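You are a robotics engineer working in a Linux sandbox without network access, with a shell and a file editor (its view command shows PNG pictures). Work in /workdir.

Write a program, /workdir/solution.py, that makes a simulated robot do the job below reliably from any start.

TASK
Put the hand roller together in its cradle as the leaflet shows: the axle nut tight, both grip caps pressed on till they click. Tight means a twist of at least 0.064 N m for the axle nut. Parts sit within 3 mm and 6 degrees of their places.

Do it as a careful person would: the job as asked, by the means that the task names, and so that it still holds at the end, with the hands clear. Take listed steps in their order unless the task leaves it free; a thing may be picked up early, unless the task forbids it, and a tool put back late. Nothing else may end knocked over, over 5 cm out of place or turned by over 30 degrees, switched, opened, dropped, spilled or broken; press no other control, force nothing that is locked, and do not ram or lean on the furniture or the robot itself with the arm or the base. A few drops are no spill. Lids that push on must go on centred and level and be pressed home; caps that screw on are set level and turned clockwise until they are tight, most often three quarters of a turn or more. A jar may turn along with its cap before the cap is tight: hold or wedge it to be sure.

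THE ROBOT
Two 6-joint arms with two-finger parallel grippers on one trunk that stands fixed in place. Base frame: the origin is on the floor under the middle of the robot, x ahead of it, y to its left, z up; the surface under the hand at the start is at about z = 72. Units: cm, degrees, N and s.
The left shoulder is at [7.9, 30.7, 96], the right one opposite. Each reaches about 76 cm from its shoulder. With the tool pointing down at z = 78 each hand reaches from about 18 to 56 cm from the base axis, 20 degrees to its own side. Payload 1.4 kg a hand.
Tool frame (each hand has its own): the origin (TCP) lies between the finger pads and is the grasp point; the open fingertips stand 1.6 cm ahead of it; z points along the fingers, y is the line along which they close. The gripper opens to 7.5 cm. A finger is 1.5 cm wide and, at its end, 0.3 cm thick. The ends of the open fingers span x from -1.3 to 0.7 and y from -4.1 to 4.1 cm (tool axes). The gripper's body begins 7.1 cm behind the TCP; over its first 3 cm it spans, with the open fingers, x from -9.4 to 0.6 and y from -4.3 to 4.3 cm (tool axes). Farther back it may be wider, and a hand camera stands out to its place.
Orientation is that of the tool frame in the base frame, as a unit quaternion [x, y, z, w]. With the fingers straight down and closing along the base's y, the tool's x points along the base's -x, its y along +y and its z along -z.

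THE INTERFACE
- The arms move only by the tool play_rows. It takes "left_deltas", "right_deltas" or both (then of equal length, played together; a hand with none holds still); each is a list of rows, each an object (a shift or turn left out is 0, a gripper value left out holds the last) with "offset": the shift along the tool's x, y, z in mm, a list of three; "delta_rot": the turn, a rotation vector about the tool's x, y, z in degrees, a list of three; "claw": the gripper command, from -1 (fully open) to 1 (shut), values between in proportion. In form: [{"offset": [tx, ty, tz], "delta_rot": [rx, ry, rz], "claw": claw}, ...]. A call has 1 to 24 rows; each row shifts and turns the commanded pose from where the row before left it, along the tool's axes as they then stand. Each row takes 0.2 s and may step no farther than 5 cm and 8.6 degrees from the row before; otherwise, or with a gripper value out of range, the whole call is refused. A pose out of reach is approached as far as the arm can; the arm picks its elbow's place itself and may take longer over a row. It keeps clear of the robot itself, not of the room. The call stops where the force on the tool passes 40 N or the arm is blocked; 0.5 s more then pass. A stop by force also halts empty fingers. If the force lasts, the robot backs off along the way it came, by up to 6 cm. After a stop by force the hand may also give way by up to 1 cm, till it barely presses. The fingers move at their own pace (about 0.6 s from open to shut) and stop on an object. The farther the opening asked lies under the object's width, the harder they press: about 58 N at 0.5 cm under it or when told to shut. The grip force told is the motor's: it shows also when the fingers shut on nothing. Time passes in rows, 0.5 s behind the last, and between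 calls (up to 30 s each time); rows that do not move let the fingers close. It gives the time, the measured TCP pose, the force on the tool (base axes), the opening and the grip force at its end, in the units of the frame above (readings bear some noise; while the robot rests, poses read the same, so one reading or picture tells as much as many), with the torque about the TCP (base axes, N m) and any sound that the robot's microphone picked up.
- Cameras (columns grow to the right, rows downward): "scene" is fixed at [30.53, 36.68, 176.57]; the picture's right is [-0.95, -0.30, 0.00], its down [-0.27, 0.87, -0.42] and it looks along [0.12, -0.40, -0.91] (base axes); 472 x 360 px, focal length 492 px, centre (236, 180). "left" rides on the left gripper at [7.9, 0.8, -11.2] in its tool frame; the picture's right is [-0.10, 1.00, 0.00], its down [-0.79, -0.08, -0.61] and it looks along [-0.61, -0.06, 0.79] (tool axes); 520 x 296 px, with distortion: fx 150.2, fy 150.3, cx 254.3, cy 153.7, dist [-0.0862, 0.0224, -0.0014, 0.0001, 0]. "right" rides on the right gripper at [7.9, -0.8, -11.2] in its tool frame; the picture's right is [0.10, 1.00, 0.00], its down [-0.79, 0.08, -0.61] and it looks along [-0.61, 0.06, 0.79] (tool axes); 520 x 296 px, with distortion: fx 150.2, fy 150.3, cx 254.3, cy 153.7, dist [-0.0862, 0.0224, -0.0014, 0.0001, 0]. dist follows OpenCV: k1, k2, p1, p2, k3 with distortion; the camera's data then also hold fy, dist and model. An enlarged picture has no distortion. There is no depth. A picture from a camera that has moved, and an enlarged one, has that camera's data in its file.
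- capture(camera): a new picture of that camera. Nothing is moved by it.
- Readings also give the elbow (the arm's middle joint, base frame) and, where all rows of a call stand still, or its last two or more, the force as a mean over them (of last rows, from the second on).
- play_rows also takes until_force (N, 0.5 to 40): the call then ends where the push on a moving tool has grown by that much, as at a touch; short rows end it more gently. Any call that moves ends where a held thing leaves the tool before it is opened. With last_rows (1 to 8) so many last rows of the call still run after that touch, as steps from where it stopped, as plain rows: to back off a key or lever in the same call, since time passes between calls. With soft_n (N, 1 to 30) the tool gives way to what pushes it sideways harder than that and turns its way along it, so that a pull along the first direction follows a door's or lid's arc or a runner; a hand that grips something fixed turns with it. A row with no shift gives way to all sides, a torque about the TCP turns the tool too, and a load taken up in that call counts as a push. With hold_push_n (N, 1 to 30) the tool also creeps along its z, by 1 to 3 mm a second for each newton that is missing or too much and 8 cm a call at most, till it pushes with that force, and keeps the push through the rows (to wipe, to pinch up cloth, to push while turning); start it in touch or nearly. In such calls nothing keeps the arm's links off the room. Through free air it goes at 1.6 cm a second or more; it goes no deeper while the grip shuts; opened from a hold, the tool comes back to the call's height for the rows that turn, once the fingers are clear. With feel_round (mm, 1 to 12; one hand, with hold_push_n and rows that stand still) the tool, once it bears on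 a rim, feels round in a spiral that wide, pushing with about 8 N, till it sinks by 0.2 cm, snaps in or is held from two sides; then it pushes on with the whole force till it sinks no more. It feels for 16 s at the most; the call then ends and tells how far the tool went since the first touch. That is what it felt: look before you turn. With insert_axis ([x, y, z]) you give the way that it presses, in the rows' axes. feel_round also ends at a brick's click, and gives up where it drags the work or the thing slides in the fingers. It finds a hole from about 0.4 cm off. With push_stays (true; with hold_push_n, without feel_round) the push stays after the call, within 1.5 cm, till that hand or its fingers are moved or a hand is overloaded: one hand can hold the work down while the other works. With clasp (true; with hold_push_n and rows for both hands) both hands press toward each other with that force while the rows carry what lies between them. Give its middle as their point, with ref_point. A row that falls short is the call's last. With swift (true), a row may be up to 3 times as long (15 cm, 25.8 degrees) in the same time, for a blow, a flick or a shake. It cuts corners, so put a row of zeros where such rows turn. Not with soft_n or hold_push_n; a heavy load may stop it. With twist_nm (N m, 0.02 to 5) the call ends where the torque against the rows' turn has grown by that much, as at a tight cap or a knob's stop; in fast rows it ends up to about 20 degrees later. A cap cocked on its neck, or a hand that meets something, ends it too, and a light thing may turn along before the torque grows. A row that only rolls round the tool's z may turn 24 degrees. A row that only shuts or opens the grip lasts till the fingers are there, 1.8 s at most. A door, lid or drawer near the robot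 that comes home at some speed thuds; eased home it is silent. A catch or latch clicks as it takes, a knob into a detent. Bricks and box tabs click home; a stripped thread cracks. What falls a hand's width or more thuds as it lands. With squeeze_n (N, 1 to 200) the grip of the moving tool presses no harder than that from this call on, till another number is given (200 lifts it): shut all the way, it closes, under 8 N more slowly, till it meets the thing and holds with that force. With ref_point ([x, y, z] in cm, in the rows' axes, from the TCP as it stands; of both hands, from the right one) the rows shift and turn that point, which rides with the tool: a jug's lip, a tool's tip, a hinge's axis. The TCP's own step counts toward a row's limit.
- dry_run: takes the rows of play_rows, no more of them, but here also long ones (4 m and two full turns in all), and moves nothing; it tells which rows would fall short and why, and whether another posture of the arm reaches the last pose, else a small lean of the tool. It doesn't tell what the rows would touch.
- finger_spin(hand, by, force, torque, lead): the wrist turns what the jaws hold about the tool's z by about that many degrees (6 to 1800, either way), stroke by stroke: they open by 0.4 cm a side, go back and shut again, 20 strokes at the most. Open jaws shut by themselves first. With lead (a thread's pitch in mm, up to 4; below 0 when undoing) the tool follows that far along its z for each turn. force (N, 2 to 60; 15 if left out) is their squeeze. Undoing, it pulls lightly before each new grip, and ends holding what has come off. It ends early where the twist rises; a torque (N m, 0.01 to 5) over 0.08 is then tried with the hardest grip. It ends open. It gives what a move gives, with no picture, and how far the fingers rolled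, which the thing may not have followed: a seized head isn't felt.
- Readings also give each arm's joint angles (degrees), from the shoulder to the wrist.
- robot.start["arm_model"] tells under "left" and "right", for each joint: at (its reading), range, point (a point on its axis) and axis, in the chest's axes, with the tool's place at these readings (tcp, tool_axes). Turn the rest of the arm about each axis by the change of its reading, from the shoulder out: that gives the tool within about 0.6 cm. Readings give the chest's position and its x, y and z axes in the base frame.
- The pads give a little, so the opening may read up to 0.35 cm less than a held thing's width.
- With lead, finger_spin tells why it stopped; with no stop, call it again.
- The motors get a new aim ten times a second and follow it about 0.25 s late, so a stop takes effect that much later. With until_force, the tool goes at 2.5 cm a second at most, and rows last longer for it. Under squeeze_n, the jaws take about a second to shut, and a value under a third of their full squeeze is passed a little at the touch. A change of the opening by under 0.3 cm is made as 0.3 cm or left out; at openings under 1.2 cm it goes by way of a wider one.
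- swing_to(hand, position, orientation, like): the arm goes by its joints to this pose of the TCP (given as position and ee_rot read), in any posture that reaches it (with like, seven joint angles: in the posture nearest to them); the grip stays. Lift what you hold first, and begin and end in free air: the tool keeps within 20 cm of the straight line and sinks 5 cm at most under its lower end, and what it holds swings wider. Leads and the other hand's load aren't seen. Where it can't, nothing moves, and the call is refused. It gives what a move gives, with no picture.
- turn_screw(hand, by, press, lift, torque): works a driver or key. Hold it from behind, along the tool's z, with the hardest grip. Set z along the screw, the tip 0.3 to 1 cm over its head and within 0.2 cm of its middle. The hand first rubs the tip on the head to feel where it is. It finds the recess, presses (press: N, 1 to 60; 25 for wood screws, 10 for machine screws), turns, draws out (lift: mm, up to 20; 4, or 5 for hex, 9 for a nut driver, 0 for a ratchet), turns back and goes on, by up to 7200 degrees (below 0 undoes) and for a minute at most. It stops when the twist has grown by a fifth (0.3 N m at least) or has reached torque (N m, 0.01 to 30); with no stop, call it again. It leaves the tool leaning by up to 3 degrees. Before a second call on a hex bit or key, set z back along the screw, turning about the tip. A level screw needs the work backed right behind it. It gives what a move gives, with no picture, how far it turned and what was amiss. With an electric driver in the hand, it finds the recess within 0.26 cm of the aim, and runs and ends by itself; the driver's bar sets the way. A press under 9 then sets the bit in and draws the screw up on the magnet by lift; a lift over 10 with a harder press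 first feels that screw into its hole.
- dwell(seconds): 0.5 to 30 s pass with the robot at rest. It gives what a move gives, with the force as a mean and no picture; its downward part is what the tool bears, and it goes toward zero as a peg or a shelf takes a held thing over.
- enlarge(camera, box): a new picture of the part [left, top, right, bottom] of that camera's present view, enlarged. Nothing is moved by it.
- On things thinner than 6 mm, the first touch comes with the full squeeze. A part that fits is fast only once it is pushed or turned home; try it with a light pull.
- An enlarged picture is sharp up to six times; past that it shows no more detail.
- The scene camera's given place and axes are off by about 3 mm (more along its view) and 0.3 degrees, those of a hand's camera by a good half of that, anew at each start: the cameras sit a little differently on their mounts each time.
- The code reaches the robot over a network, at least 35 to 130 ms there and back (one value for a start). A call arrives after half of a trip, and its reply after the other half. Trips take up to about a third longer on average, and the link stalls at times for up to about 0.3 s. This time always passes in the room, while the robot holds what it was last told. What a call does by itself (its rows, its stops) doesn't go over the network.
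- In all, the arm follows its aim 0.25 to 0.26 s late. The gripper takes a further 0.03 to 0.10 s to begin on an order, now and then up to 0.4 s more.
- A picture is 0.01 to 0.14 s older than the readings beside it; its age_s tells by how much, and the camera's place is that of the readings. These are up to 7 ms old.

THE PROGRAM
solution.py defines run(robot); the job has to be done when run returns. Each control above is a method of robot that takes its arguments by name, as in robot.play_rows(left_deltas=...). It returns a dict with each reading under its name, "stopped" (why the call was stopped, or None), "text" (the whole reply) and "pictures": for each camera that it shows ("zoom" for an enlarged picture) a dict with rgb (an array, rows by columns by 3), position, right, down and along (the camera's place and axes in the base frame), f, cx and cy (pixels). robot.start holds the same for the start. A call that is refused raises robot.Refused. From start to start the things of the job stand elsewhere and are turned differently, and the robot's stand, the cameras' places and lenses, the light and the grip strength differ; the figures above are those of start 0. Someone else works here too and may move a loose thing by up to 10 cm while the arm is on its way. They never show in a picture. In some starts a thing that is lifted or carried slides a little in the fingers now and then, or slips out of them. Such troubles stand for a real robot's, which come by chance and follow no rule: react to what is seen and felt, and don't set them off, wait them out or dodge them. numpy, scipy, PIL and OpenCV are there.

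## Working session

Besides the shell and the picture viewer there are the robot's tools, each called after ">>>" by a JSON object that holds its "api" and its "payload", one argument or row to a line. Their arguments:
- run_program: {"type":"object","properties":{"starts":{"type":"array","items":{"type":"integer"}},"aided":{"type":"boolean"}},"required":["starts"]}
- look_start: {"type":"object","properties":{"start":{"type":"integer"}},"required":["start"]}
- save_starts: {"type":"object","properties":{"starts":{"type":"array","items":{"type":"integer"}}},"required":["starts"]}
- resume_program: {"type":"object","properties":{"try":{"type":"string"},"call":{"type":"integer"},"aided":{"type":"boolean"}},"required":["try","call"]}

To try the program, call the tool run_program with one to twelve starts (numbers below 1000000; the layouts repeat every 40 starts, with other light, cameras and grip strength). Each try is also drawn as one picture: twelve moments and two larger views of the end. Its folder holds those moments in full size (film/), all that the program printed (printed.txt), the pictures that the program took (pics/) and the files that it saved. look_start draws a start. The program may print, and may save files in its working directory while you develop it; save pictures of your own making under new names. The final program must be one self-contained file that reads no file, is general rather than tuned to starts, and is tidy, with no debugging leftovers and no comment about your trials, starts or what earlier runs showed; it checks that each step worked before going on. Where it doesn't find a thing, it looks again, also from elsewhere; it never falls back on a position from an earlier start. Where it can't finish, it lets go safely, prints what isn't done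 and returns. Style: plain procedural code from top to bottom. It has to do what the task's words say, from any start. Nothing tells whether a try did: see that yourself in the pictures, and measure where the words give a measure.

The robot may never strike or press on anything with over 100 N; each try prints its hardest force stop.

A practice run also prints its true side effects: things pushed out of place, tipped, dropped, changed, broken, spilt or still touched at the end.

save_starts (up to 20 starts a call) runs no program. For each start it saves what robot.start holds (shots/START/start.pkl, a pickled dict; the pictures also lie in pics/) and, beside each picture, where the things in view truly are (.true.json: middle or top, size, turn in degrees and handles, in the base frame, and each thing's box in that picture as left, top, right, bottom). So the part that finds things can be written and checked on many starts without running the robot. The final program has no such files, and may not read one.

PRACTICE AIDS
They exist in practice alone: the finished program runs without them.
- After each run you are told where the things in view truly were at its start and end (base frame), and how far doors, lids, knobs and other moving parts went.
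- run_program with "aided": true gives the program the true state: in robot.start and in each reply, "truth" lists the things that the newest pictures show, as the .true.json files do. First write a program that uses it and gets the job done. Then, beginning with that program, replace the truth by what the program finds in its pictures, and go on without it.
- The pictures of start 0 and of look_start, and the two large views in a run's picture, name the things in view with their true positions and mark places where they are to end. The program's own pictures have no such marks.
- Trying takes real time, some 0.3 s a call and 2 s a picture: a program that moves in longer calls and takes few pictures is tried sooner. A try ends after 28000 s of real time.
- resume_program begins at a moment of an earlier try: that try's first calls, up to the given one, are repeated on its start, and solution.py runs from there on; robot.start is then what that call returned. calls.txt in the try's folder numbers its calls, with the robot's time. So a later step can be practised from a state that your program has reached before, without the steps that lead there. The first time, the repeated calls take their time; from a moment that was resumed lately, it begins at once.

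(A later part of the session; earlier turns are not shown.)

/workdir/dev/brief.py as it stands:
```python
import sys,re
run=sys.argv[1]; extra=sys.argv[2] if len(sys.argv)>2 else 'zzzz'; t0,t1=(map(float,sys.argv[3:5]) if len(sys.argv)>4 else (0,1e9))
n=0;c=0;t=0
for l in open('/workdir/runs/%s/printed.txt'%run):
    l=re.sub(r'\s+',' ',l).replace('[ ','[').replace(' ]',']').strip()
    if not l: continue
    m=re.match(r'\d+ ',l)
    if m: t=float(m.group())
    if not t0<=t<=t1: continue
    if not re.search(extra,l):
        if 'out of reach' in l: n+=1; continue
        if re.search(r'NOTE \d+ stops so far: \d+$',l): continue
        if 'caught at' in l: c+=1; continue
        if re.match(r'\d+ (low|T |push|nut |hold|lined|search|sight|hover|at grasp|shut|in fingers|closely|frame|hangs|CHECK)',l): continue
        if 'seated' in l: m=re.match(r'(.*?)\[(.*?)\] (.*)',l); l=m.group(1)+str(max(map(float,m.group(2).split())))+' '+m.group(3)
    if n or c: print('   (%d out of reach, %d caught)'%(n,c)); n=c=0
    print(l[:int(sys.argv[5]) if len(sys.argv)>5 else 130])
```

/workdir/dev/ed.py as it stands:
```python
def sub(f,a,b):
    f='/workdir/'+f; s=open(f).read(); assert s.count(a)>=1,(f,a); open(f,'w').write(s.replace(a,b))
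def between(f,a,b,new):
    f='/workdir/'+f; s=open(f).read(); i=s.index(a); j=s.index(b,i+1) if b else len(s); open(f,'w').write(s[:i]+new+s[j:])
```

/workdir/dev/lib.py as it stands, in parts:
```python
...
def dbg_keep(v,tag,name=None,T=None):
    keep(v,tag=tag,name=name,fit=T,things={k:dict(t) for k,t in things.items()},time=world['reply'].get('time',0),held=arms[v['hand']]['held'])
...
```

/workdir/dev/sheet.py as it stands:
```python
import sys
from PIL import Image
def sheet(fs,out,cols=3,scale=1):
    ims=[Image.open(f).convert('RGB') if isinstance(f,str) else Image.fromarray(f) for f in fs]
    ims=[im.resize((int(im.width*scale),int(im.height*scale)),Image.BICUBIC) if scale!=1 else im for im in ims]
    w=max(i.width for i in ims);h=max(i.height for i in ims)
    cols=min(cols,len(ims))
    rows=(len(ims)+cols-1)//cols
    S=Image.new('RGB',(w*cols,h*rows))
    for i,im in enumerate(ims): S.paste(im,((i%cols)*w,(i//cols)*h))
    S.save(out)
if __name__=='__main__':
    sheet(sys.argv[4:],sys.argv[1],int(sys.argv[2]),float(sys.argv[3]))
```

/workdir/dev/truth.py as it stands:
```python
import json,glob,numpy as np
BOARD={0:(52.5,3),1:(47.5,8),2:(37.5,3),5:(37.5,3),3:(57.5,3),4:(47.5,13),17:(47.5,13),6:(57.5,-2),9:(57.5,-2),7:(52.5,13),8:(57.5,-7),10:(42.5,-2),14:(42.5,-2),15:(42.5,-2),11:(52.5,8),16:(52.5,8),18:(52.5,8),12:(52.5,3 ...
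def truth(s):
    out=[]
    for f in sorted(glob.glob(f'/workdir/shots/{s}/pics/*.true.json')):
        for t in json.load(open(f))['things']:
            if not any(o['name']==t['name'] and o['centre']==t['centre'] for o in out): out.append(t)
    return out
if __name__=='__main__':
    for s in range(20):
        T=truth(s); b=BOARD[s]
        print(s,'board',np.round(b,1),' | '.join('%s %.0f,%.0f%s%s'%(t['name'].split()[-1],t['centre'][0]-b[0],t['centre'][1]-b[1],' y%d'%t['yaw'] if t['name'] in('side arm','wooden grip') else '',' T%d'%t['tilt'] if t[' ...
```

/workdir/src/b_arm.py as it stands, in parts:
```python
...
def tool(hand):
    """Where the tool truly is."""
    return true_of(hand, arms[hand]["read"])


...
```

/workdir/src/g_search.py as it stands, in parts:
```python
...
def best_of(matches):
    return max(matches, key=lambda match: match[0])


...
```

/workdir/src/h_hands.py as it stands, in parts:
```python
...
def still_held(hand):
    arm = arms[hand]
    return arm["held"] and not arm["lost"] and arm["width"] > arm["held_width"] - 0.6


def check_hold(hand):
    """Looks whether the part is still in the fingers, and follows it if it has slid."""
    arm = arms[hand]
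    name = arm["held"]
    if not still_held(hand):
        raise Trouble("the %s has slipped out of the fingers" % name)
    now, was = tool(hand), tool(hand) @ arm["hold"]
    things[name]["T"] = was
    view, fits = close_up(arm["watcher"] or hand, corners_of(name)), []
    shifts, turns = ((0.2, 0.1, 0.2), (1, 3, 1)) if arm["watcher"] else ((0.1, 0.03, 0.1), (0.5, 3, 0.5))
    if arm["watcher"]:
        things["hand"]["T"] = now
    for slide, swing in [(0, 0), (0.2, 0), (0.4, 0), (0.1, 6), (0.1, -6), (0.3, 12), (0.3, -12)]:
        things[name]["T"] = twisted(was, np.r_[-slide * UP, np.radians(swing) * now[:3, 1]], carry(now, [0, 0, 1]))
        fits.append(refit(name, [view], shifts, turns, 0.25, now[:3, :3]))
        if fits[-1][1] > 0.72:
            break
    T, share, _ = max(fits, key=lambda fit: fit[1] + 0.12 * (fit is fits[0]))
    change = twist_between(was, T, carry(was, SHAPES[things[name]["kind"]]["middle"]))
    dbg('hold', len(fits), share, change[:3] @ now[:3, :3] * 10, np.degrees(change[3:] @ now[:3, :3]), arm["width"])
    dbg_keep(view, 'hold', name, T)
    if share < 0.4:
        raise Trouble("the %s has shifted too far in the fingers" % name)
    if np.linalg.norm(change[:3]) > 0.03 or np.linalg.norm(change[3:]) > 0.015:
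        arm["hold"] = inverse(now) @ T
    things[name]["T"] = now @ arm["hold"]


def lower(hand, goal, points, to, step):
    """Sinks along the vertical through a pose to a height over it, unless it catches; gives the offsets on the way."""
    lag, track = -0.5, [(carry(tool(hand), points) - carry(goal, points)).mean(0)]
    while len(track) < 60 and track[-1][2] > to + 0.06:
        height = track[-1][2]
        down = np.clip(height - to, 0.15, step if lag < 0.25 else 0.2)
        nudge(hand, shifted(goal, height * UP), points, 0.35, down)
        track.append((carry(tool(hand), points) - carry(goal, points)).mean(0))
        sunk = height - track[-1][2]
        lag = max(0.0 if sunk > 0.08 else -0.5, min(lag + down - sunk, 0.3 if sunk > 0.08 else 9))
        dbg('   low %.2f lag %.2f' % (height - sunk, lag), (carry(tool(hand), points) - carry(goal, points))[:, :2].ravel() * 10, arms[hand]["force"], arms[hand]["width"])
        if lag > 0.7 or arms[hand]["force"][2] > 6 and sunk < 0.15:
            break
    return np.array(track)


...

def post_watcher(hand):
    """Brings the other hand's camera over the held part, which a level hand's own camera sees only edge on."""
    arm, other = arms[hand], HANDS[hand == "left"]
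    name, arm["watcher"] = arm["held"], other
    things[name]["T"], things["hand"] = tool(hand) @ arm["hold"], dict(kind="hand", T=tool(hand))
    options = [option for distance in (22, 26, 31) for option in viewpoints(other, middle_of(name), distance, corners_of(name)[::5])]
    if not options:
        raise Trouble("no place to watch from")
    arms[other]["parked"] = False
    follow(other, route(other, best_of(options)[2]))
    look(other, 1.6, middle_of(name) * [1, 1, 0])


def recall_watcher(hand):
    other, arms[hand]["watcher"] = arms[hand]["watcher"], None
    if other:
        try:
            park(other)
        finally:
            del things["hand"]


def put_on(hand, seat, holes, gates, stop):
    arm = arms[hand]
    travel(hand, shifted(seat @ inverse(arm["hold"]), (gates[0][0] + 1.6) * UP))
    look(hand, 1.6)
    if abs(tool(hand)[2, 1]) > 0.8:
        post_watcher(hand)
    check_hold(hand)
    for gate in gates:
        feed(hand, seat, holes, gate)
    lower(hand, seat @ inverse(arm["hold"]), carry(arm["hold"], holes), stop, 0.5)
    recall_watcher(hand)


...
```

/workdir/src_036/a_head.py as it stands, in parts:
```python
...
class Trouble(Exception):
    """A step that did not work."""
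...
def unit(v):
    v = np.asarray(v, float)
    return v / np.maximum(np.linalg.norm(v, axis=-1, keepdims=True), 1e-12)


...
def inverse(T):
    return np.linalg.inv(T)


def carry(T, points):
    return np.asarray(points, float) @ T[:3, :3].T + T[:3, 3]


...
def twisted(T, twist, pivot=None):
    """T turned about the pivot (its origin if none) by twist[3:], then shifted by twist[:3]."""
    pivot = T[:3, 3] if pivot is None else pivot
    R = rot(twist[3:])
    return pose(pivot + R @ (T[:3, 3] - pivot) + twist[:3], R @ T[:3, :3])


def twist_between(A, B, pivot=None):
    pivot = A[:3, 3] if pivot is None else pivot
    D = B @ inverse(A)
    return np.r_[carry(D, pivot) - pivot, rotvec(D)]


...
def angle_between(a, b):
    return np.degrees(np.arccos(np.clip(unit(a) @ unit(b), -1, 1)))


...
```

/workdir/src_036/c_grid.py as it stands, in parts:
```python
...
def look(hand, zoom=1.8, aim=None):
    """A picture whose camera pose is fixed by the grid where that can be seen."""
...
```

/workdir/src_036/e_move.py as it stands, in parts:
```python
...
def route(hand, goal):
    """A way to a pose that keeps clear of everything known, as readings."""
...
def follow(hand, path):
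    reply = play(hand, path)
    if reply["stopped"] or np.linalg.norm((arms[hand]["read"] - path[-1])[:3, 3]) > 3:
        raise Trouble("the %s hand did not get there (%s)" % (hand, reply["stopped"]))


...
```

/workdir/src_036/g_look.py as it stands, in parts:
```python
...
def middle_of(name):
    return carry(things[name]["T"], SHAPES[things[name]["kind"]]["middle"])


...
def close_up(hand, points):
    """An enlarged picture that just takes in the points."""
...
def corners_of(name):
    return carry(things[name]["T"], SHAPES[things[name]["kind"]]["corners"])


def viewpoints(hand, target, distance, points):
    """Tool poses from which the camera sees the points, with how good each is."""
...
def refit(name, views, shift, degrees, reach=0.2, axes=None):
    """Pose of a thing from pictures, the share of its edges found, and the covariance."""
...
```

```bash
cd /workdir; cat src/d_shapes.py src/i_nut.py
```

```text
# ---------------------------------------------------------------- shapes
# A shape has convex solids (their planes), edges (points and tangents), round
# posts (x, y, radius, bottom, top) and a skin of points for keeping clear of it.

def planes_of(points):
    return np.unique(np.round(ConvexHull(np.array(points, float)).equations, 5), axis=0)


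def ring(radius, z, x=0.0, y=0.0, first=0, last=360, n=24):
    angles = np.radians(np.linspace(first, last, n + 1))
    return np.c_[x + radius * np.cos(angles), y + radius * np.sin(angles), np.full(n + 1, z)]


def brick(x, y, z):
    return np.array([(a, b, c) for a in x for b in y for c in z], float)


def drum(radius, bottom, top, x=0.0, y=0.0):
    return np.r_[ring(radius, bottom, x, y), ring(radius, top, x, y)]


def along_lines(lines, spacing):
    points, tangents = [], []
    for corners in lines:
        corners = np.array(corners, float)
        run = np.r_[0, np.cumsum(np.linalg.norm(np.diff(corners, axis=0), axis=1))]
        n = int(np.ceil(run[-1] / spacing)) + 4
        at = [np.stack([np.interp((np.arange(n) + 0.5) * run[-1] / n + d, run, c) for c in corners.T], 1) for d in (-0.03, 0, 0.03)]
        points.append(at[1])
        tangents.append(unit(at[2] - at[0]))
    return np.concatenate(points), np.concatenate(tangents)


def skin_of(corners, spacing=0.45):
    hull, points = ConvexHull(corners), []
    for a, b, c in corners[hull.simplices]:
        n = int(np.ceil(2 * max(np.linalg.norm(b - a), np.linalg.norm(c - a), np.linalg.norm(c - b)) / spacing))
        i, j = np.triu_indices(n + 1)
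        points.append(a + np.outer(i / n, b - a) + np.outer(1 - j / n, c - a))
    points = np.concatenate(points)
    return points[np.unique(np.round(points / spacing), axis=0, return_index=True)[1]]


def make_shape(solids, lines, posts=(), spacing=0.16):
    solids = [np.array(s, float) for s in solids] + [drum(r, z0, z1, x, y) for x, y, r, z0, z1 in posts]
    corners = np.concatenate(solids)
    return dict(solids=[planes_of(s) for s in solids], edges=along_lines(lines, spacing), posts=posts, corners=corners, pieces=solids,
                skin=np.concatenate([skin_of(s) for s in solids]), middle=(corners.min(0) + corners.max(0)) / 2, round=False)


def turned_shape(sections, rims, solids=(), spacing=0.16):
    return dict(make_shape(solids, [ring(r, z, n=72) for r, z in rims], [(0, 0, *s) for s in sections], spacing), round=True)


def grip_shape():
    def outline(z):
        arcs = [ring(0.7, z, x, y, a, a + 90, 6) for x, y, a in ((4.5, 0.6, 0), (-4.5, 0.6, 90), (-4.5, -0.6, 180), (4.5, -0.6, 270))]
        return np.concatenate(arcs + [arcs[0][:1]])
    holes = [ring(0.3, z, x) for x in (-3.4, 3.4) for z in (0, 2.2)]
    return make_shape([np.r_[outline(0), outline(2.2)]], [outline(0), outline(2.2)] + holes, spacing=0.25)


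def strip_shape(head, handle, holes=(), posts=(), tips=()):
    """A cranked steel strip along x with its head at x = 0; head and handle are the heights of its underside."""
    lines, solids = [ring(r, z, x) for x, r, z in tips], []
    for dz in (0, PLATE):
        side = np.array([(0.63, 0.9, head + dz), (2.9, 0.9, head + dz), (5.0, 0.9, handle + dz), (15.6, 0.9, handle + dz)])
        lines += [side, side * [1, -1, 1], ring(1.1, head + dz, 0, 0, 55, 305), ring(0.9, handle + dz, 15.6, 0, -90, 90)]
        lines += [[p, p * [1, -1, 1]] for p in side[1:3]]
        lines += [ring(r, (handle if x else head) + dz, x) for x, r in holes]
    solids += [drum(1.1, head, head + PLATE), brick((0, 2.9), (-0.9, 0.9), (head, head + PLATE)),
               np.r_[brick([2.9], (-0.9, 0.9), (head, head + PLATE)), brick([5.0], (-0.9, 0.9), (handle, handle + PLATE))],
               np.r_[brick([5.0], (-0.9, 0.9), (handle, handle + PLATE)), drum(0.9, handle, handle + PLATE, 15.6)]]
    return make_shape(solids, lines, posts, spacing=0.25)


def fixtures_shape():
    """The cradle and the three rests that stand on the mat."""
    blocks = [((3.85, 7.15), (-10.25, -0.4), (0, 3.45)), ((4.0, 7.0), (-11.3, -10.55), (0, 3.7)),
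              ((3.55, 7.45), (4.7, 7.95), (0, 0.27)), ((-10.3, -7.7), (5.3, 6.1), (0, 4.0)),
              ((-10.3, -7.7), (0.0, 0.8), (0, 0.8)), ((-10.3, -7.7), (-8.4, -7.6), (0, 0.8))]
    return make_shape([brick(*b) for b in blocks], [brick(x, y, z[1:])[[0, 1, 3, 2, 0]] for x, y, z in blocks])


PLATE, CRANK, PIN_AT = 0.3, 3.1, (7.8, 14.6)
AXLE_TOP, PIN_TOP = 10.2, 6.8
SHAPES = dict(
    bush=turned_shape([(1.5, 0, 0.7), (0.8, 0.7, 1.35)], [(1.5, 0), (1.5, 0.7), (0.8, 0.7), (0.7, 1.5), (0.345, 0), (0.345, 1.5)],
                      [drum(0.7, 1.35, 1.5)]),
    core=turned_shape([(1.25, 0, 7)], [(r, z) for r in (1.25, 0.85) for z in (0, 7)]),
    sleeve=turned_shape([(1.88, 0, 7)], [(r, z) for r in (1.87, 1.38) for z in (0, 7)], spacing=0.2),
    nut=turned_shape([(1.1, 0, 1)], [(r, z) for r in (1.08, 0.31) for z in (0, 1)], spacing=0.12),
    cap=turned_shape([(0.7, 0, 1.0)], [(0.7, 0), (0.7, 1.0), (0.25, 0)], [drum(0.4, 1.0, 1.2)], spacing=0.1),
    grip=grip_shape(),
    arm=strip_shape(CRANK, 0, holes=[(0, 0.35)] + [(x, 0.3) for x in PIN_AT]),
    frame=strip_shape(0, CRANK, tips=[(0, 0.2, AXLE_TOP)] + [(x, 0.13, PIN_TOP) for x in PIN_AT],
                      posts=[(0, 0, 0.3, *z) for z in ((PLATE, 8.8), (8.8, AXLE_TOP - 0.15))]
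                      + [(x, 0, 0.25, *z) for x in PIN_AT for z in ((3.4, 5.9), (5.9, PIN_TOP - 0.3))]),
    fixtures=fixtures_shape())


def resting(kind, R):
    """The pose, turned so, of a part that rests on the mat with its middle over the origin."""
    shape = SHAPES[kind]
    return pose(-R @ shape["middle"] * [1, 1, 0] - (shape["corners"] @ R[2]).min() * UP, R)


def stances(kind, *turns):
    return [resting(kind, turn(axis, degrees)) for axis, degrees in turns]


STANCES = dict(
    bush=stances("bush", ("x", 0), ("x", 180), ("x", 135)), core=stances("core", ("x", 0), ("x", 90)),
    sleeve=stances("sleeve", ("x", 0), ("x", 90)), nut=stances("nut", ("x", 0), ("x", 90)),
    cap=stances("cap", ("x", 0), ("x", 180), ("x", 90)), grip=stances("grip", ("x", 0), ("x", 90)),
    arm=stances("arm", ("x", 0), ("x", 86.3), ("x", -86.3)) + [resting("arm", turn("y", 10.2) @ turn("x", 180))])

FINGER = [np.r_[brick((-0.65, 0.55), (0, 0.17), [1.6]), brick([0.55], (0, 0.72), [-1.2]), brick([-3.85], (0, 0.5), [-1.2])],
          np.r_[brick([0.55], (0, 0.72), [-1.2]), brick([-3.85], (0, 0.5), [-1.2]), brick([-9.4], (0, 1.2), [-4.4]),
                brick((-9.4, 0.55), (0, 2.35), (-5.3, -7.1))]]
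PALM = [brick((-9.4, 0.6), (-5, 5), (-10, -6.3)), brick((-7.6, -1.2), (-3.2, 3.2), (-21, -10)),
        brick((-1.2, 7), (-1.4, 1.4), (-13.5, -11.3)), brick((6, 10.5), (-2.8, 2.8), (-14.5, -9.6))]
FINGER_PLANES, PALM_PLANES = [planes_of(s) for s in FINGER], [planes_of(s) for s in PALM]
PALM_POINTS = np.concatenate(PALM + [skin_of(s, 3.5) for s in PALM])
SHAPES["hand"] = make_shape([np.r_[s + [0, 0.4, 0], s * [1, -1, 1] - [0, 0.4, 0]] for s in FINGER]
                            + [brick((-12, 13), (-7.5, 7.5), (-35, -6.3))], [FINGER[0]])


def hand_points(width):
    finger = np.concatenate(FINGER) + [0, width / 2, 0]
    return np.concatenate([finger, finger * [1, -1, 1], PALM_POINTS])


def hand_solids(width):
    finger = [p - np.outer(p[:, 1], [0, 0, 0, width / 2]) for p in FINGER_PLANES]
    return finger + [p * [1, -1, 1, 1] for p in finger] + PALM_PLANES


def distance_to(solids, points):
    """Roughly how far points lie outside the solids."""
    return np.min([(points @ p[:, :3].T + p[:, 3]).max(-1) for p in solids], 0)


def hidden_by(solids, T, points, eye, grow):
    """Which points the solids, standing at T and grown a little, hide from the eye."""
    points, eye = carry(inverse(T), points), carry(inverse(T), eye)
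    hidden = np.zeros(len(points), bool)
    for planes in solids:
        a = points @ planes[:, :3].T + planes[:, 3] - grow
        slope = planes[:, :3] @ eye + planes[:, 3] - grow - a
        t = -a / np.where(np.abs(slope) < 1e-9, 1e-9, slope)
        hidden |= np.maximum(np.where(slope < 0, t, -9).max(1), 0) < np.minimum(np.where(slope >= 0, t, 9).min(1), 1)
    return hidden


def unhidden(view, points, others):
    eye = view["T"][:3, 3]
    seen = in_picture(view, points) & ~hidden_by(hand_solids(view["width"])[:5], view["tool"], points, eye, 0.07)
    for kind, T in others:
        if seen.any():
            seen[seen] = ~hidden_by(SHAPES[kind]["solids"], T, points[seen], eye, 0.03)
    return seen


def own_edges(shape, eye):
    """The edges and outlines of a shape that face an eye given in its own frame."""
    points, tangents = [shape["edges"][0]], [shape["edges"][1]]
    for x, y, radius, bottom, top in shape["posts"]:
        towards = eye[:2] - [x, y]
        half = np.arccos(min(radius / max(np.linalg.norm(towards), 1e-6), 1))
        z = np.linspace(bottom + 0.08, top - 0.08, int(min((top - bottom) / 0.12, 24)) + 2)
        for angle in np.arctan2(towards[1], towards[0]) + np.array([-half, half]):
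            points.append(np.c_[0 * z + x + radius * np.cos(angle), 0 * z + y + radius * np.sin(angle), z])
            tangents.append(np.tile(UP, (len(z), 1)))
    points, tangents = np.concatenate(points), np.concatenate(tangents)
    facing_eye = ~hidden_by(shape["solids"], np.eye(4), points, eye, -0.02)
    return points[facing_eye], tangents[facing_eye]


# ---------------------------------------------------------------- fitting shapes to pictures

def light_of(view):
    """The picture in units of light, in which a blurred edge stays in its place."""
    if "light" not in view:
        view["light"] = cv2.GaussianBlur((view["rgb"].astype(np.float32) / 255) ** 2.2, (0, 0), 0.7)
    return view["light"]


def shown_edges(view, shape, T, others):
    """Edge points in the shape's frame that the view shows, with their normals in the picture."""
    points, tangents = own_edges(shape, carry(inverse(T), view["T"][:3, 3]))
    seen = unhidden(view, carry(T, points), others) if "width" in view else in_picture(view, carry(T, points))
    points, tangents = points[seen], tangents[seen]
    along = np.einsum("nij,nj->ni", pixel_motion(view, carry(T, points)), tangents @ T[:3, :3].T)
    return points, unit(along[:, ::-1] * [-1, 1])


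def edge_profiles(view, pixels, normals, reach):
    """The step in light and the contrast across each point, every half pixel."""
    offsets = np.arange(-np.ceil(reach) - 1.5, np.ceil(reach) + 1.6, 0.5)
    across = pixels[:, None] + offsets[:, None] * normals[:, None]
    sideways = normals[:, None, ::-1] * [-1, 1]
    light = sum(sample(light_of(view), across + s * sideways) for s in (-1.5, 0, 1.5)) / 3
    return offsets[2:-2], *[np.linalg.norm(c[:, 4:] - c[:, :-4], axis=2) for c in (light, np.log(light ** 0.45 + 0.1))]


def edge_marks(view, shape, T, others, reach):
    points, normals = shown_edges(view, shape, T, others)
    if len(points) < 5:
        return None
    pixels = project(view, carry(T, points))
    offsets, step, contrast = edge_profiles(view, pixels, normals, reach)
    a, b, c, contrast = step[:, :-2], step[:, 1:-1], step[:, 2:], contrast[:, 1:-1]
    liking = np.where((b >= a) & (b > c), np.sqrt(np.minimum(contrast, 0.6)) * np.exp(-(offsets[1:-1] / reach) ** 2), 0)
    n, k = np.arange(len(points)), liking.argmax(1)
    a, b, c = a[n, k], b[n, k], c[n, k]
    shift = offsets[1:-1][k] + 0.25 * (a - c) / np.minimum(a - 2 * b + c, -1e-9)
    weight = np.clip((contrast[n, k] - 0.06) / 0.2, 0, 1) * (liking[n, k] > 0)
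    return points, normals, pixels + normals * np.clip(shift, -50, 50)[:, None], weight


def fit_shape(views, shape, T, spread, others=(), reach=0.2, expected=None):
    """Pose that lays a shape's edges on the pictures, the share of edges found, and the covariance.

    spread is the covariance of a twist about the shape's middle, round the expected pose."""
    expected = T if expected is None else expected
    prior, share, H = np.linalg.inv(spread), 0.0, np.zeros((6, 6))
    for stage in (1.0, 0.55, 0.3, 0.0):
        sets = []
        for view in views:
            pixels_per_cm = view["f"] / max(depth_of(view, carry(T, shape["middle"])), 5)
            window = max(stage * reach * pixels_per_cm, 1.8)
            marks = edge_marks(view, shape, T, others, window)
            sets += [] if marks is None else [(view, window, *marks)]
        if not sets:
            break
        for k in range(3):
            pivot, H, b, hits = carry(T, shape["middle"]), np.zeros((6, 6)), np.zeros(6), []
            for view, window, points, normals, found, weight in sets:
                placed = carry(T, points)
                miss = np.sum((found - project(view, placed)) * normals, 1)
                g = np.einsum("ni,nij->nj", normals, pixel_motion(view, placed))
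                A = np.c_[g, np.cross(placed - pivot, g)]
                w = weight / (1 + (miss / max(window / (1.5 + k), 1.0)) ** 2) ** 2 / 0.5 ** 2 * min(1, 30 / len(points))
                H, b = H + A.T @ (A * w[:, None]), b + A.T @ (w * miss)
                hits.append((weight > 0.15) & (np.abs(miss) < 1.2))
            T = twisted(T, np.linalg.solve(H + prior, b - prior @ twist_between(expected, T, pivot)), pivot)
            share = np.concatenate(hits).mean()
    return T, share, np.linalg.inv(H + prior)


def spread_of(shift, degrees, axes=np.eye(3)):
    """Covariance of a twist with these deviations along and about the given axes."""
    R = np.kron(np.eye(2), axes)
    return R @ np.diag(np.r_[np.ones(3) * shift, np.ones(3) * np.radians(degrees)] ** 2) @ R.T


def calibrate_mount(hand):
    """Finds where the camera truly sits on the hand from the outline of the half-open fingers."""
    view = snap(hand, 3.2, carry(tool(hand), [0, 0, 0.5]))
    y = view.pop("width") / 2 + 0.04
    lines = [[(-2.55, y, -0.24), (-0.6, y, 1.46), (0.45, y, 1.46)], [(0.6, y, 1.46), (0.6, y + 0.17, 1.46)],
             [(0.6, y + 0.17, 1.41), (0.6, y + 0.66, -1.04)]]
    tips = dict(solids=[], posts=(), middle=np.zeros(3),
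                edges=along_lines([np.array(line) * [1, side, 1] for line in lines for side in (1, -1)], 0.12))
    T, share, _ = fit_shape([view], tips, view["tool"], spread_of(0.15, 0.001), reach=0.3)
    if share > 0.6:
        arms[hand]["mount"] = inverse(T) @ view["T"]
    return share > 0.6
# ---------------------------------------------------------------- turning the nut

NUT_OPENING, NUT_LEAD = 3.2, 0.1
NUT_SQUEEZE, NUT_TWIST = 25, 0.075


def nut_grasp(azimuth, pitch):
    """The tool's pose, from the middle of the nut's seat, with its fingertips just clear of the side arm."""
    R = facing(azimuth, pitch)
    pad, lowest = [-0.3 - pitch / 300, 0, 1.1 - pitch / 150], [0.55, 0, 1.6]
    return pose(0.12 * UP - R @ pad * [1, 1, 0] - R @ lowest * UP, R)


def nut_strokes(place):
    """The hand, the pitch and the run of azimuths, clockwise, that give the longest stroke."""
    azimuths, points, options = np.arange(170, -171, -5), obstacles("nut", "frame", "arm", "upper bush", "sleeve", "core"), []
    for hand in HANDS:
        for pitch in np.arange(0, 61, 7.5):
            poses = np.array([shifted(nut_grasp(a, pitch), place) for a in azimuths])
            good = np.minimum(room_at(hand, poses), room_at(hand, pose(2 * UP) @ poses)) > 1
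            good[good] = [hand_gap(T, NUT_OPENING, points) > 0.4 for T in poses[good]]
            for run in np.split(np.arange(len(good)), np.nonzero(np.diff(good))[0] + 1):
                if good[run[0]] and len(run) > 4:
                    spare = max(len(run) - 29, 0) // 2
                    run = run[spare:spare + 29]
                    options.append((np.log(len(run)) - pitch / 45 + spare / 100, hand, pitch, azimuths[run].tolist()))
    if not options:
        raise Trouble("the nut cannot be reached")
    return max(options)[1:]


def turn_once(hand, poses, nut):
    """Grips the nut and turns it along these poses; gives the angle, and whether it resisted with a tight nut's twist."""
    arm, points = arms[hand], carry(inverse(poses[0]), [nut])
    glide(hand, poses[0])
    look(hand, 1.6)
    settle(hand, poses[0], points, 0.15, 0.1)
    shut(hand, NUT_SQUEEZE)
    gripped = arm["width"] > 1.7
    dbg('   nut grip', misses(hand, poses[0], points), arm["width"], world["reply"][hand + "_torque"])
    reply = play(hand, [read_of(hand, shifted(T, -0.15 * UP)) for T in poses[:len(poses) if gripped else 1]], twist_nm=NUT_TWIST)
    reached = min(range(len(poses)), key=lambda k: angle_between(poses[k][:3, 1], tool(hand)[:3, 1]))
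    resisted = gripped and "torque" in (reply["stopped"] or "")
    dbg('   nut turn', 5 * reached, reply["stopped"], arm["width"], world["reply"][hand + "_torque"], arm["force"], carry(tool(hand), points)[0] - nut)
    open_to(hand, NUT_OPENING)
    play(hand, line(arm["read"], read_of(hand, shifted(poses[reached], 0.5 * UP)), 0.8, 4)
         + [read_of(hand, shifted(T, 0.5 * UP)) for T in poses[reached::-1]])
    return 5 * reached, resisted


def run_nut_down(height):
    """Turns the nut down from that height over its seat, at last in short strokes; tells whether it resisted twice."""
    place = carry(things["frame"]["T"], STEPS["nut"]["seat"][:3, 3])
    hand, pitch, azimuths = nut_strokes(place)
    dbg('NUT', hand, pitch, azimuths[0], azimuths[-1], height)
    poses = [shifted(nut_grasp(azimuth, pitch), place) for azimuth in azimuths]
    travel(hand, shifted(poses[0], 2.5 * UP))
    open_to(hand, NUT_OPENING)
    look(hand, 1.6)
    glide(hand, shifted(poses[0], 0.8 * UP))
    to_go, resisted = height / NUT_LEAD, [False]
    while to_go > -1.2 and sum(resisted[-3:]) < 2:
        steps = len(poses) if to_go > 0.5 and not resisted[-1] else 9
        angle, firm = turn_once(hand, poses[:steps], place + 0.5 * UP)
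        to_go -= max(angle, 30) / 360
        resisted.append(firm and to_go < 1.5)
    rise(hand, 2.5)
    return sum(resisted[-3:]) == 2
```

```bash
cd /workdir; cp -r src src_038; cat dev/ed.py; cat dev/main2.py; cat dev/t_far.py; ls tries 2>/dev/null | tail -8; ls
```

```text
def sub(f,a,b):
    f='/workdir/'+f; s=open(f).read(); assert s.count(a)>=1,(f,a); open(f,'w').write(s.replace(a,b))
def between(f,a,b,new):
    f='/workdir/'+f; s=open(f).read(); i=s.index(a); j=s.index(b,i+1) if b else len(s); open(f,'w').write(s[:i]+new+s[j:])
import os; os.environ['OMP_NUM_THREADS']=os.environ['OPENBLAS_NUM_THREADS']='1'
import sys; sys.path.insert(0,'/workdir/dev')
import lib
from lib import *
import traceback,resource
CFG=dict(resume=None,after=None)
whole=lib.run
_fit=lib.fit_part
def fit_part(n):
    if n not in CFG.get('skip',()): _fit(n)
lib.fit_part=fit_part
def run(robot):
    t=time.time()
    try:
        if CFG['resume']:
            restore(robot,*CFG['resume'])
            if CFG['after']: CFG['after']()
            else:
                for n in STEPS:
                    if n not in world['fitted']: fit_part(n)
                withdraw()
        else: whole(Counted(robot))
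    except Exception: traceback.print_exc(file=sys.stdout,limit=-4)
    print('REAL %.0f CPU %.0f MEM %d'%(time.time()-t,time.process_time(),resource.getrusage(0).ru_maxrss//1000))
    save(); print(' \n'*1200)
from sim import *
import truth as TR
for s,y in [tuple(map(int,a.split(','))) for a in sys.argv[1:]]:
    setup(s); world['origin'][1]=y; print('start',s,world['origin'])
    for n in SEAT:
        if n not in things: continue
        for hop in range(4 if n in('grip','arm') else 0):
            t=time.time(); st=STEPS[n]
            try: p,last=plan_way(n,shifted(FRAME@SEAT[n],st['stop']*UP),st['gates'][0][0]+1.6-st['stop'])
            except Trouble as e: print(' ',n,'NONE %.1fs'%(time.time()-t)); break
            E=p['end']@p['grasp']
            print(' ',n,'%.1fs'%(time.time()-t),p['hand'],'%.1f'%p['worth'],short(p['start']@p['grasp']),short(E),'x',E[:3,0],'room %.1f'%room_at(p['hand'],E),show(p['end']),'' if last else 'RELAY')
            if last: break
            things[n]['T']=come_to_rest(things[n]['kind'],p['end'])
        things[n]['T']=FRAME@SEAT[n]
dev
pics
runs
shots
solution.py
src
src_036
src_038
start0
```

```bash
cd /workdir; cat dev/lib.py; cat src/c_grid.py | sed -n 150,209p
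```

```text
import glob, os, pickle, sys, time
for _f in sorted(glob.glob('/workdir/src/[a-y]_*.py')):
    exec(compile(open(_f).read(), _f, 'exec'), globals())
cv2.setNumThreads(1)
np.set_printoptions(precision=2,suppress=True,linewidth=170)
from sheet import sheet
LOG=[]
KEEP=('rgb','T','f','centre','hand','tool','width','fixed')
def keep(v,**tags):
    if '/runs/' in os.getcwd():
        e={k:v[k] for k in KEEP if k in v}|tags; e['jpg']=cv2.imencode('.jpg',e.pop('rgb'),[1,97,cv2.IMWRITE_JPEG_SAMPLING_FACTOR,cv2.IMWRITE_JPEG_SAMPLING_FACTOR_444])[1]
        with open('log.pkl','ab') as f: pickle.dump(e,f)
    return v
def save():
    with open('log.pkl','ab') as f: pickle.dump(dict(tag='end',looks=LOOKS,origin=world['origin']),f)
def revive(v):
    return make_view(dict(rgb=v['rgb'],f=v['f'],cx=v['centre'][0]+.5,cy=v['centre'][1]+.5),v['T'])|v
def load(run,tags=None,names=None):
    f=open(f'/workdir/runs/{run}/log.pkl','rb'); L=[]
    while f.peek(1):
        e=pickle.load(f); L+=e if isinstance(e,list) else [e]
    L=[v for v in L if (not tags or v['tag'] in tags) and (not names or v.get('name') in names)]
    for v in L:
        if 'jpg' in v: v['rgb']=cv2.imdecode(v.pop('jpg'),1)
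    return [revive(v) if 'rgb' in v else v for v in L]
def dbg_checkpoint(name): checkpoint(name)
def rectify(v,o,a,b,ra,rb,res):
    """picture on the plane o + s a + t b; s to the right, t upward"""
    s=np.arange(ra[0],ra[1],res);t=np.arange(rb[1],rb[0],-res)
    P=np.array(o,float)+s[None,:,None]*np.array(a,float)+t[:,None,None]*np.array(b,float)
    im=cv2.remap(v['rgb'],project(v,P).astype(np.float32),None,cv2.INTER_CUBIC)
    for k in np.arange(np.ceil(ra[0]*2),ra[1]*2)/2:
        x=int(round((k-ra[0])/res)); cv2.line(im,(x,im.shape[0]-8),(x,im.shape[0]),(255,255,0),1)
        if k%1==0: cv2.putText(im,'%g'%k,(x-5,im.shape[0]-11),0,0.38,(255,255,0))
    for k in np.arange(np.ceil(rb[0]*2),rb[1]*2)/2:
        y=int(round((rb[1]-k)/res)); cv2.line(im,(0,y),(8,y),(255,255,0),1)
        if k%1==0: cv2.putText(im,'%g'%k,(10,y+4),0,0.38,(255,255,0))
    return im
def dbg(*a): print('%5.0f'%world['reply'].get('time',0),*[('%.2f'%x if isinstance(x,(float,np.floating)) else np.array(x) if isinstance(x,tuple) else x) for x in a],flush=True)
def dbg_keep(v,tag,name=None,T=None):
    keep(v,tag=tag,name=name,fit=T,things={k:dict(t) for k,t in things.items()},time=world['reply'].get('time',0),held=arms[v['hand']]['held'])
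def goto(hand,T):
    c=read_of(hand,T); assert room_left(hand,c)>0,(T,joints_for(hand,c))
    r=play(hand,sweep(hand,arms[hand]['read'],c)+[c])
    if r['stopped']: print('STOP',r['stopped'])
TRUTH={}
LIMIT=[2300]
class Abort(Exception): pass
def dbg_reply(reply):
    world["reply"] = {**world.get("reply", {}), **reply}
    if reply.get('time',0)>LIMIT[0]: raise Abort()
    odd=[l for l in (reply.get('text') or '').split('\n') if l.strip() and not l.startswith(('time:','left_','right_','chest'))]
    odd=[l for l in odd if 'picture' not in l and 'zoom' not in l and 'joints allow' not in l and 'of its own' not in l and 'stops so far' not in l]
    if odd: dbg('NOTE',getattr(world.get('robot'),'n',0),' | '.join(odd)[:300])
    for t in reply.get('truth') or []:
        k=(t['name'],tuple(t['centre']),t['yaw']//5,t.get('tilt',0)//3)
        if k not in TRUTH and t['name'] not in('project board',) and 'leaflet' not in t['name']:
            TRUTH[k]=1; dbg('      T',t['name'],np.array(t['centre'])-world['origin'],t['yaw'],t.get('tilt',0))
LOOKS=[]
def dbg_look(view,fit): world["last_look"]=view; LOOKS.append(np.r_[world['reply'].get('time',0),twist_between(view["T"], fit[0], view["tool"][:3, 3])*[10,10,10,57,57,57]])
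def dbg_unfixed(view):
    if not view['fixed']: dbg('UNFIXED'); dbg_keep(view,'unfixed')
def boot(robot):
    wake(robot); find_mat()
def draw(v,things,s=2,others=(),hand=False,crop=None):
    im=cv2.resize(v['rgb'],None,fx=s,fy=s,interpolation=cv2.INTER_CUBIC); im=(255*(im/255.)**0.75).astype(np.uint8)
    P=[]
    for kind,T in things:
        sh=SHAPES[kind] if isinstance(kind,str) else kind
        pts,_=shown_edges(v,sh,T,others); P.append(carry(T,pts))
    if hand: P.append(carry(v['tool'],hand_points(v['width'])))
    for u in (project(v,np.concatenate(P))+0.5)*s-0.5:
        if abs(u).max()<5000: cv2.circle(im,tuple(int(round(x)) for x in u),0 if s<2 else 1,(255,0,255),-1)
    if crop:
        c=((project(v,np.concatenate(P)).mean(0) if len(np.concatenate(P)) else np.array([260,148]))*s).astype(int); w,h=crop
        x=np.clip(c[0]-w//2,0,im.shape[1]-w);y=np.clip(c[1]-h//2,0,im.shape[0]-h); im=im[y:y+h,x:x+w]
    return im
def show(T): return '%s tilt %.1f yaw %.1f'%(T[:3,3],angle_between(T[:3,2],UP),heading(T[:3,0]))
class Counted:
    def __init__(s,robot,n=0): s._r=robot; s.n=n
    def __getattr__(s,k):
        f=getattr(s._r,k)
        if k in('start','Refused'): return f
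        def g(*a,**kw):
            r=f(*a,**kw); s.n+=1; return r
        return g
def checkpoint(tag):
    n=world['robot'].n
    pickle.dump(({k:v for k,v in world.items() if k not in('robot','reply','views','last_look')},arms,things),open('state_%d.pkl'%n,'wb')); dbg('CHECKPOINT',tag,n)
def restore(robot,run,n):
    w,a,t=pickle.load(open('/workdir/runs/%s/state_%d.pkl'%(run,n),'rb'))
    world.update(w); arms.update(a); things.update(t); world['robot']=Counted(robot,n); world['reply']={}
    for a in arms.values(): a.setdefault('watcher',None)
    take_in(robot.start)
def dbg_frame(hand):
    n=arms[hand]['held']; things[n]['T']=tool(hand)@arms[hand]['hold']; C=corners_of(n)
    v=close_up(hand,np.r_[C,C-2*UP]); F=things['frame']['T']
    G,s,_=fit_shape([v],SHAPES['frame'],F,spread_of((0.15,.15,.05),0.01),others_than('frame','fixtures'),0.25); dbg_keep(v,'gate','frame',G)
    return 'frame seen %s %.2f'%((G-F)[:3,3]*10,s)
    if hits < max(12, 0.5 * expected):
        return None
    return T, np.linalg.inv(H + prior / 100)


def learn_from(view, fit):
    hand, pivot = view["hand"], view["tool"][:3, 3]
    noise = fit[1] + np.diag([0.005] * 3 + [0.0002] * 3) ** 2
    update_model(hand, model_terms(hand, arms[hand]["read"]), twist_between(view["T"], fit[0], pivot), noise)
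    view.update(tool=tool(hand), T=tool(hand) @ arms[hand]["mount"], fixed=True)


def grid_fix(view):
    """The camera's pose by the grid, in the cell that the arm's model makes likeliest, or None."""
    A, pivot = model_terms(view["hand"], arms[view["hand"]]["read"]), view["tool"][:3, 3]
    spread = 4 * A @ arms[view["hand"]]["cov"] @ A.T + np.diag([0.1] * 3 + [0.004] * 3) ** 2
    fit = grid_fit(view, view["T"], spread)
    if fit is None:
        rough = grid_search(view, 3)
        fit = None if rough is None else grid_fit(view, rough, spread)
    if fit is None:
        return None
    cells = np.array([(x, y, 0, 0, 0, 0) for x in (0, -2, 2) for y in (0, -2, 2)])
    errors = twist_between(view["T"], fit[0], pivot) + cells
    k = np.argmin(np.sum(errors @ np.linalg.inv(spread) * errors, 1))
    if np.abs(errors[k, :3]).max() > 1.1:
        return None
    return grid_fit(view, shifted(fit[0], cells[k, :3]), spread) if k else fit


def look(hand, zoom=1.8, aim=None):
    """A picture whose camera pose is fixed by the grid where that can be seen."""
    for zoom in (zoom, 1.25):
        view = dict(snap(hand, zoom, aim), fixed=False)
        fit = grid_fix(view)
        if fit is not None:
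            dbg_look(view, fit)
            learn_from(view, fit)
            break
        dbg_unfixed(view)
        take_in(world["robot"].dwell(seconds=0.5))
    return view


def mat_middle(view, T):
    """Where the mat's middle lies, to whole grid cells, going by its outline."""
    height, width = view["teal"].shape
    pixels = np.mgrid[2:width:4, 2:height:4].reshape(2, -1).T
    pixels = pixels[unit(rays(dict(view, T=T), pixels))[:, 2] < -0.25]
    beyond = view["T"][:3, 3] + 30 * unit(rays(view, pixels))
    pixels = pixels[~hidden_by(hand_solids(view["width"])[:5], view["tool"], beyond, view["T"][:3, 3], 0.4)]
    points = on_plane(dict(view, T=T), pixels, 0)[:, :2]
    vote = np.where(view["teal"][pixels[:, 1], pixels[:, 0]], 1.0, -0.4)
    seen = points[vote > 0]
    guess = 2 * np.round(np.median(seen, 0) / 2)
    inside = [np.abs(points[:, k] - guess[k] - np.arange(-40, 41, 2)[:, None]) < MAT_HALF[k] for k in (0, 1)]
    score = (inside[0] * vote) @ inside[1].T
    return guess + 2 * np.array(np.unravel_index(score.argmax(), score.shape)) - 40
```

```bash
cd /workdir; python3 - <<'E'
import sys; sys.path.insert(0,'dev')
from ed import *
between('src/h_hands.py','def check_hold(hand):','def lower(', '''def check_hold(hand, views=()):
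    """Looks whether the part is still in the fingers, and follows it if it has slid."""
    arm = arms[hand]
    name = arm["held"]
    if not still_held(hand):
        raise Trouble("the %s has slipped out of the fingers" % name)
    now, was, fits = tool(hand), tool(hand) @ arm["hold"], []
    things[name]["T"] = was
    shifts, turns = (0.2, (1, 3, 1)) if views else ((0.2, 0.01, 0.2), (0.1, 3, 0.1)) if arm["watcher"] else ((0.1, 0.03, 0.1), (0.5, 3, 0.5))
    views = views or [close_up(arm["watcher"] or hand, corners_of(name))]
    if arm["watcher"]:
        things["hand"]["T"] = now
    for slide, swing in [(0, 0), (0.2, 0), (0.4, 0), (0.1, 6), (0.1, -6), (0.3, 12), (0.3, -12)]:
        things[name]["T"] = twisted(was, np.r_[-slide * UP, np.radians(swing) * now[:3, 1]], carry(now, [0, 0, 1]))
        fits.append(refit(name, views, shifts, turns, 0.25, now[:3, :3]))
        if fits[-1][1] > 0.72:
            break
    T, share, _ = max(fits, key=lambda fit: fit[1] + 0.12 * (fit is fits[0]))
    change = twist_between(was, T, carry(was, SHAPES[things[name]["kind"]]["middle"]))
    dbg('hold', len(fits), share, change[:3] @ now[:3, :3] * 10, np.degrees(change[3:] @ now[:3, :3]), arm["width"])
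    for view in views: dbg_keep(view, 'hold', name, T)
    if share < 0.4:
        raise Trouble("the %s has shifted too far in the fingers" % name)
    if np.linalg.norm(change[:3]) > 0.03 or np.linalg.norm(change[3:]) > 0.015:
        arm["hold"] = inverse(now) @ T
    things[name]["T"] = now @ arm["hold"]


''')
between('src/h_hands.py','def post_watcher(hand):','def recall_watcher', '''def post_watcher(hand):
    """A level hand's camera sees its load only edge on: the other one takes it from two sides, and stays over it."""
    arm, other = arms[hand], HANDS[hand == "left"]
    name, arm["watcher"] = arm["held"], other
    things[name]["T"], things["hand"] = tool(hand) @ arm["hold"], dict(kind="hand", T=tool(hand))
    middle, views = middle_of(name), []
    options = [(worth, (T @ arms[other]["mount"])[:3, 3] - middle, T) for distance in (22, 26, 31)
               for worth, _, T in viewpoints(other, middle, distance, corners_of(name)[::5])]
    if not options:
        raise Trouble("no place to watch from")
    arms[other]["parked"] = False
    for T in best_of([(a[0] + 1.5 * b[0] + 0.2 * min(angle_between(a[1], b[1]), 35), a[2], b[2]) for a in options for b in options])[1:]:
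        follow(other, route(other, T))
        look(other, 1.6, middle * [1, 1, 0])
        views.append(close_up(other, corners_of(name)))
    dbg('watch', [unit(v["T"][:3, 3] - middle) for v in views])
    return views


''')
sub('src/h_hands.py','''    if abs(tool(hand)[2, 1]) > 0.8:
        post_watcher(hand)
    check_hold(hand)
''','''    check_hold(hand, post_watcher(hand) if abs(tool(hand)[2, 1]) > 0.8 else ())
''')
E
ls runs | tail -8; for r in 3 6 43 46; do python3 dev/brief.py 038_start$r 'CHECK' | grep -E 'CHECK|PLAN|Trying' | cut -c1-200 | head -12; done
```

```text
036_start9
037_start8
038_start3
038_start43
038_start46
038_start6
038_start8
038_start9
94 CHECKPOINT grip 55
110 PLAN grip True right -18.86 [0.5 -0.5 -0.71] [0.26 0.7 -0.66] [5.47 -5.22 5.92]
183 CHECKPOINT arm 131
Trying again: the arm cannot be brought to its place
192 CHECKPOINT arm 137
Trying again: the arm cannot be brought to its place
203 CHECKPOINT arm 147
Trying again: the arm cannot be brought to its place
214 CHECKPOINT arm 156
Trying again: the arm cannot be brought to its place
226 CHECKPOINT arm 166
Trying again: the arm cannot be brought to its place
88 CHECKPOINT grip 53
97 PLAN grip True right -15.67 [0.06 0.7 -0.71] [0.21 0.71 -0.67] [5.43 -5.23 5.87]
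146 CHECKPOINT arm 110
154 PLAN arm False left -11.75 [0.27 -0.38 -0.88] [0.37 0.1 -0.92] [3.44 16.99 -0.]
213 PLAN arm False left -11.75 [0.37 0.1 -0.92] [0.37 0.1 -0.92] [3.44 16.99 -0.]
255 PLAN arm False left -11.75 [0.37 0.1 -0.92] [0.37 0.1 -0.92] [3.44 16.99 -0.]
301 PLAN arm False left -11.75 [0.37 0.1 -0.92] [0.37 0.1 -0.92] [3.44 16.99 -0.]
340 PLAN arm False left -11.75 [0.37 0.1 -0.92] [0.37 0.1 -0.92] [3.44 16.99 -0.]
Trying again: the arm cannot be gripped as it has to be
372 CHECKPOINT arm 324
385 PLAN arm False left -12.05 [0.37 0.1 -0.92] [0.37 0.1 -0.92] [3.44 16.99 -0.]
Trying again: the arm has slipped out of the fingers
97 CHECKPOINT grip 55
105 PLAN grip True right -19.18 [0.5 -0.5 -0.71] [0.25 0.71 -0.66] [5.49 -5.22 5.92]
176 CHECKPOINT arm 145
Trying again: the arm cannot be brought to its place
185 CHECKPOINT arm 151
Trying again: the arm cannot be brought to its place
197 CHECKPOINT arm 161
Trying again: the arm cannot be brought to its place
208 CHECKPOINT arm 170
Trying again: the arm cannot be brought to its place
219 CHECKPOINT arm 180
Trying again: the arm cannot be brought to its place
94 CHECKPOINT grip 57
103 PLAN grip True right -15.80 [0.09 0.7 -0.71] [0.21 0.71 -0.68] [5.48 -5.22 5.93]
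155 CHECKPOINT arm 117
163 PLAN arm False left -11.74 [0.27 -0.38 -0.88] [0.37 0.1 -0.92] [3.44 16.99 -0.]
223 PLAN arm False left -11.74 [0.37 0.1 -0.92] [0.37 0.1 -0.92] [3.44 16.99 -0.]
259 PLAN arm False left -11.74 [0.37 0.1 -0.92] [0.37 0.1 -0.92] [3.44 16.99 -0.]
297 PLAN arm False left -11.74 [0.37 0.1 -0.92] [0.37 0.1 -0.92] [3.44 16.99 -0.]
344 PLAN arm False left -11.74 [0.37 0.1 -0.92] [0.37 0.1 -0.92] [3.44 16.99 -0.]
Trying again: the arm cannot be gripped as it has to be
373 CHECKPOINT arm 316
385 PLAN arm False left -12.04 [0.37 0.1 -0.92] [0.37 0.1 -0.92] [3.44 16.99 -0.]
429 PLAN arm False left -12.04 [0.37 0.1 -0.92] [0.37 0.1 -0.92] [3.44 16.99 -0.]
```

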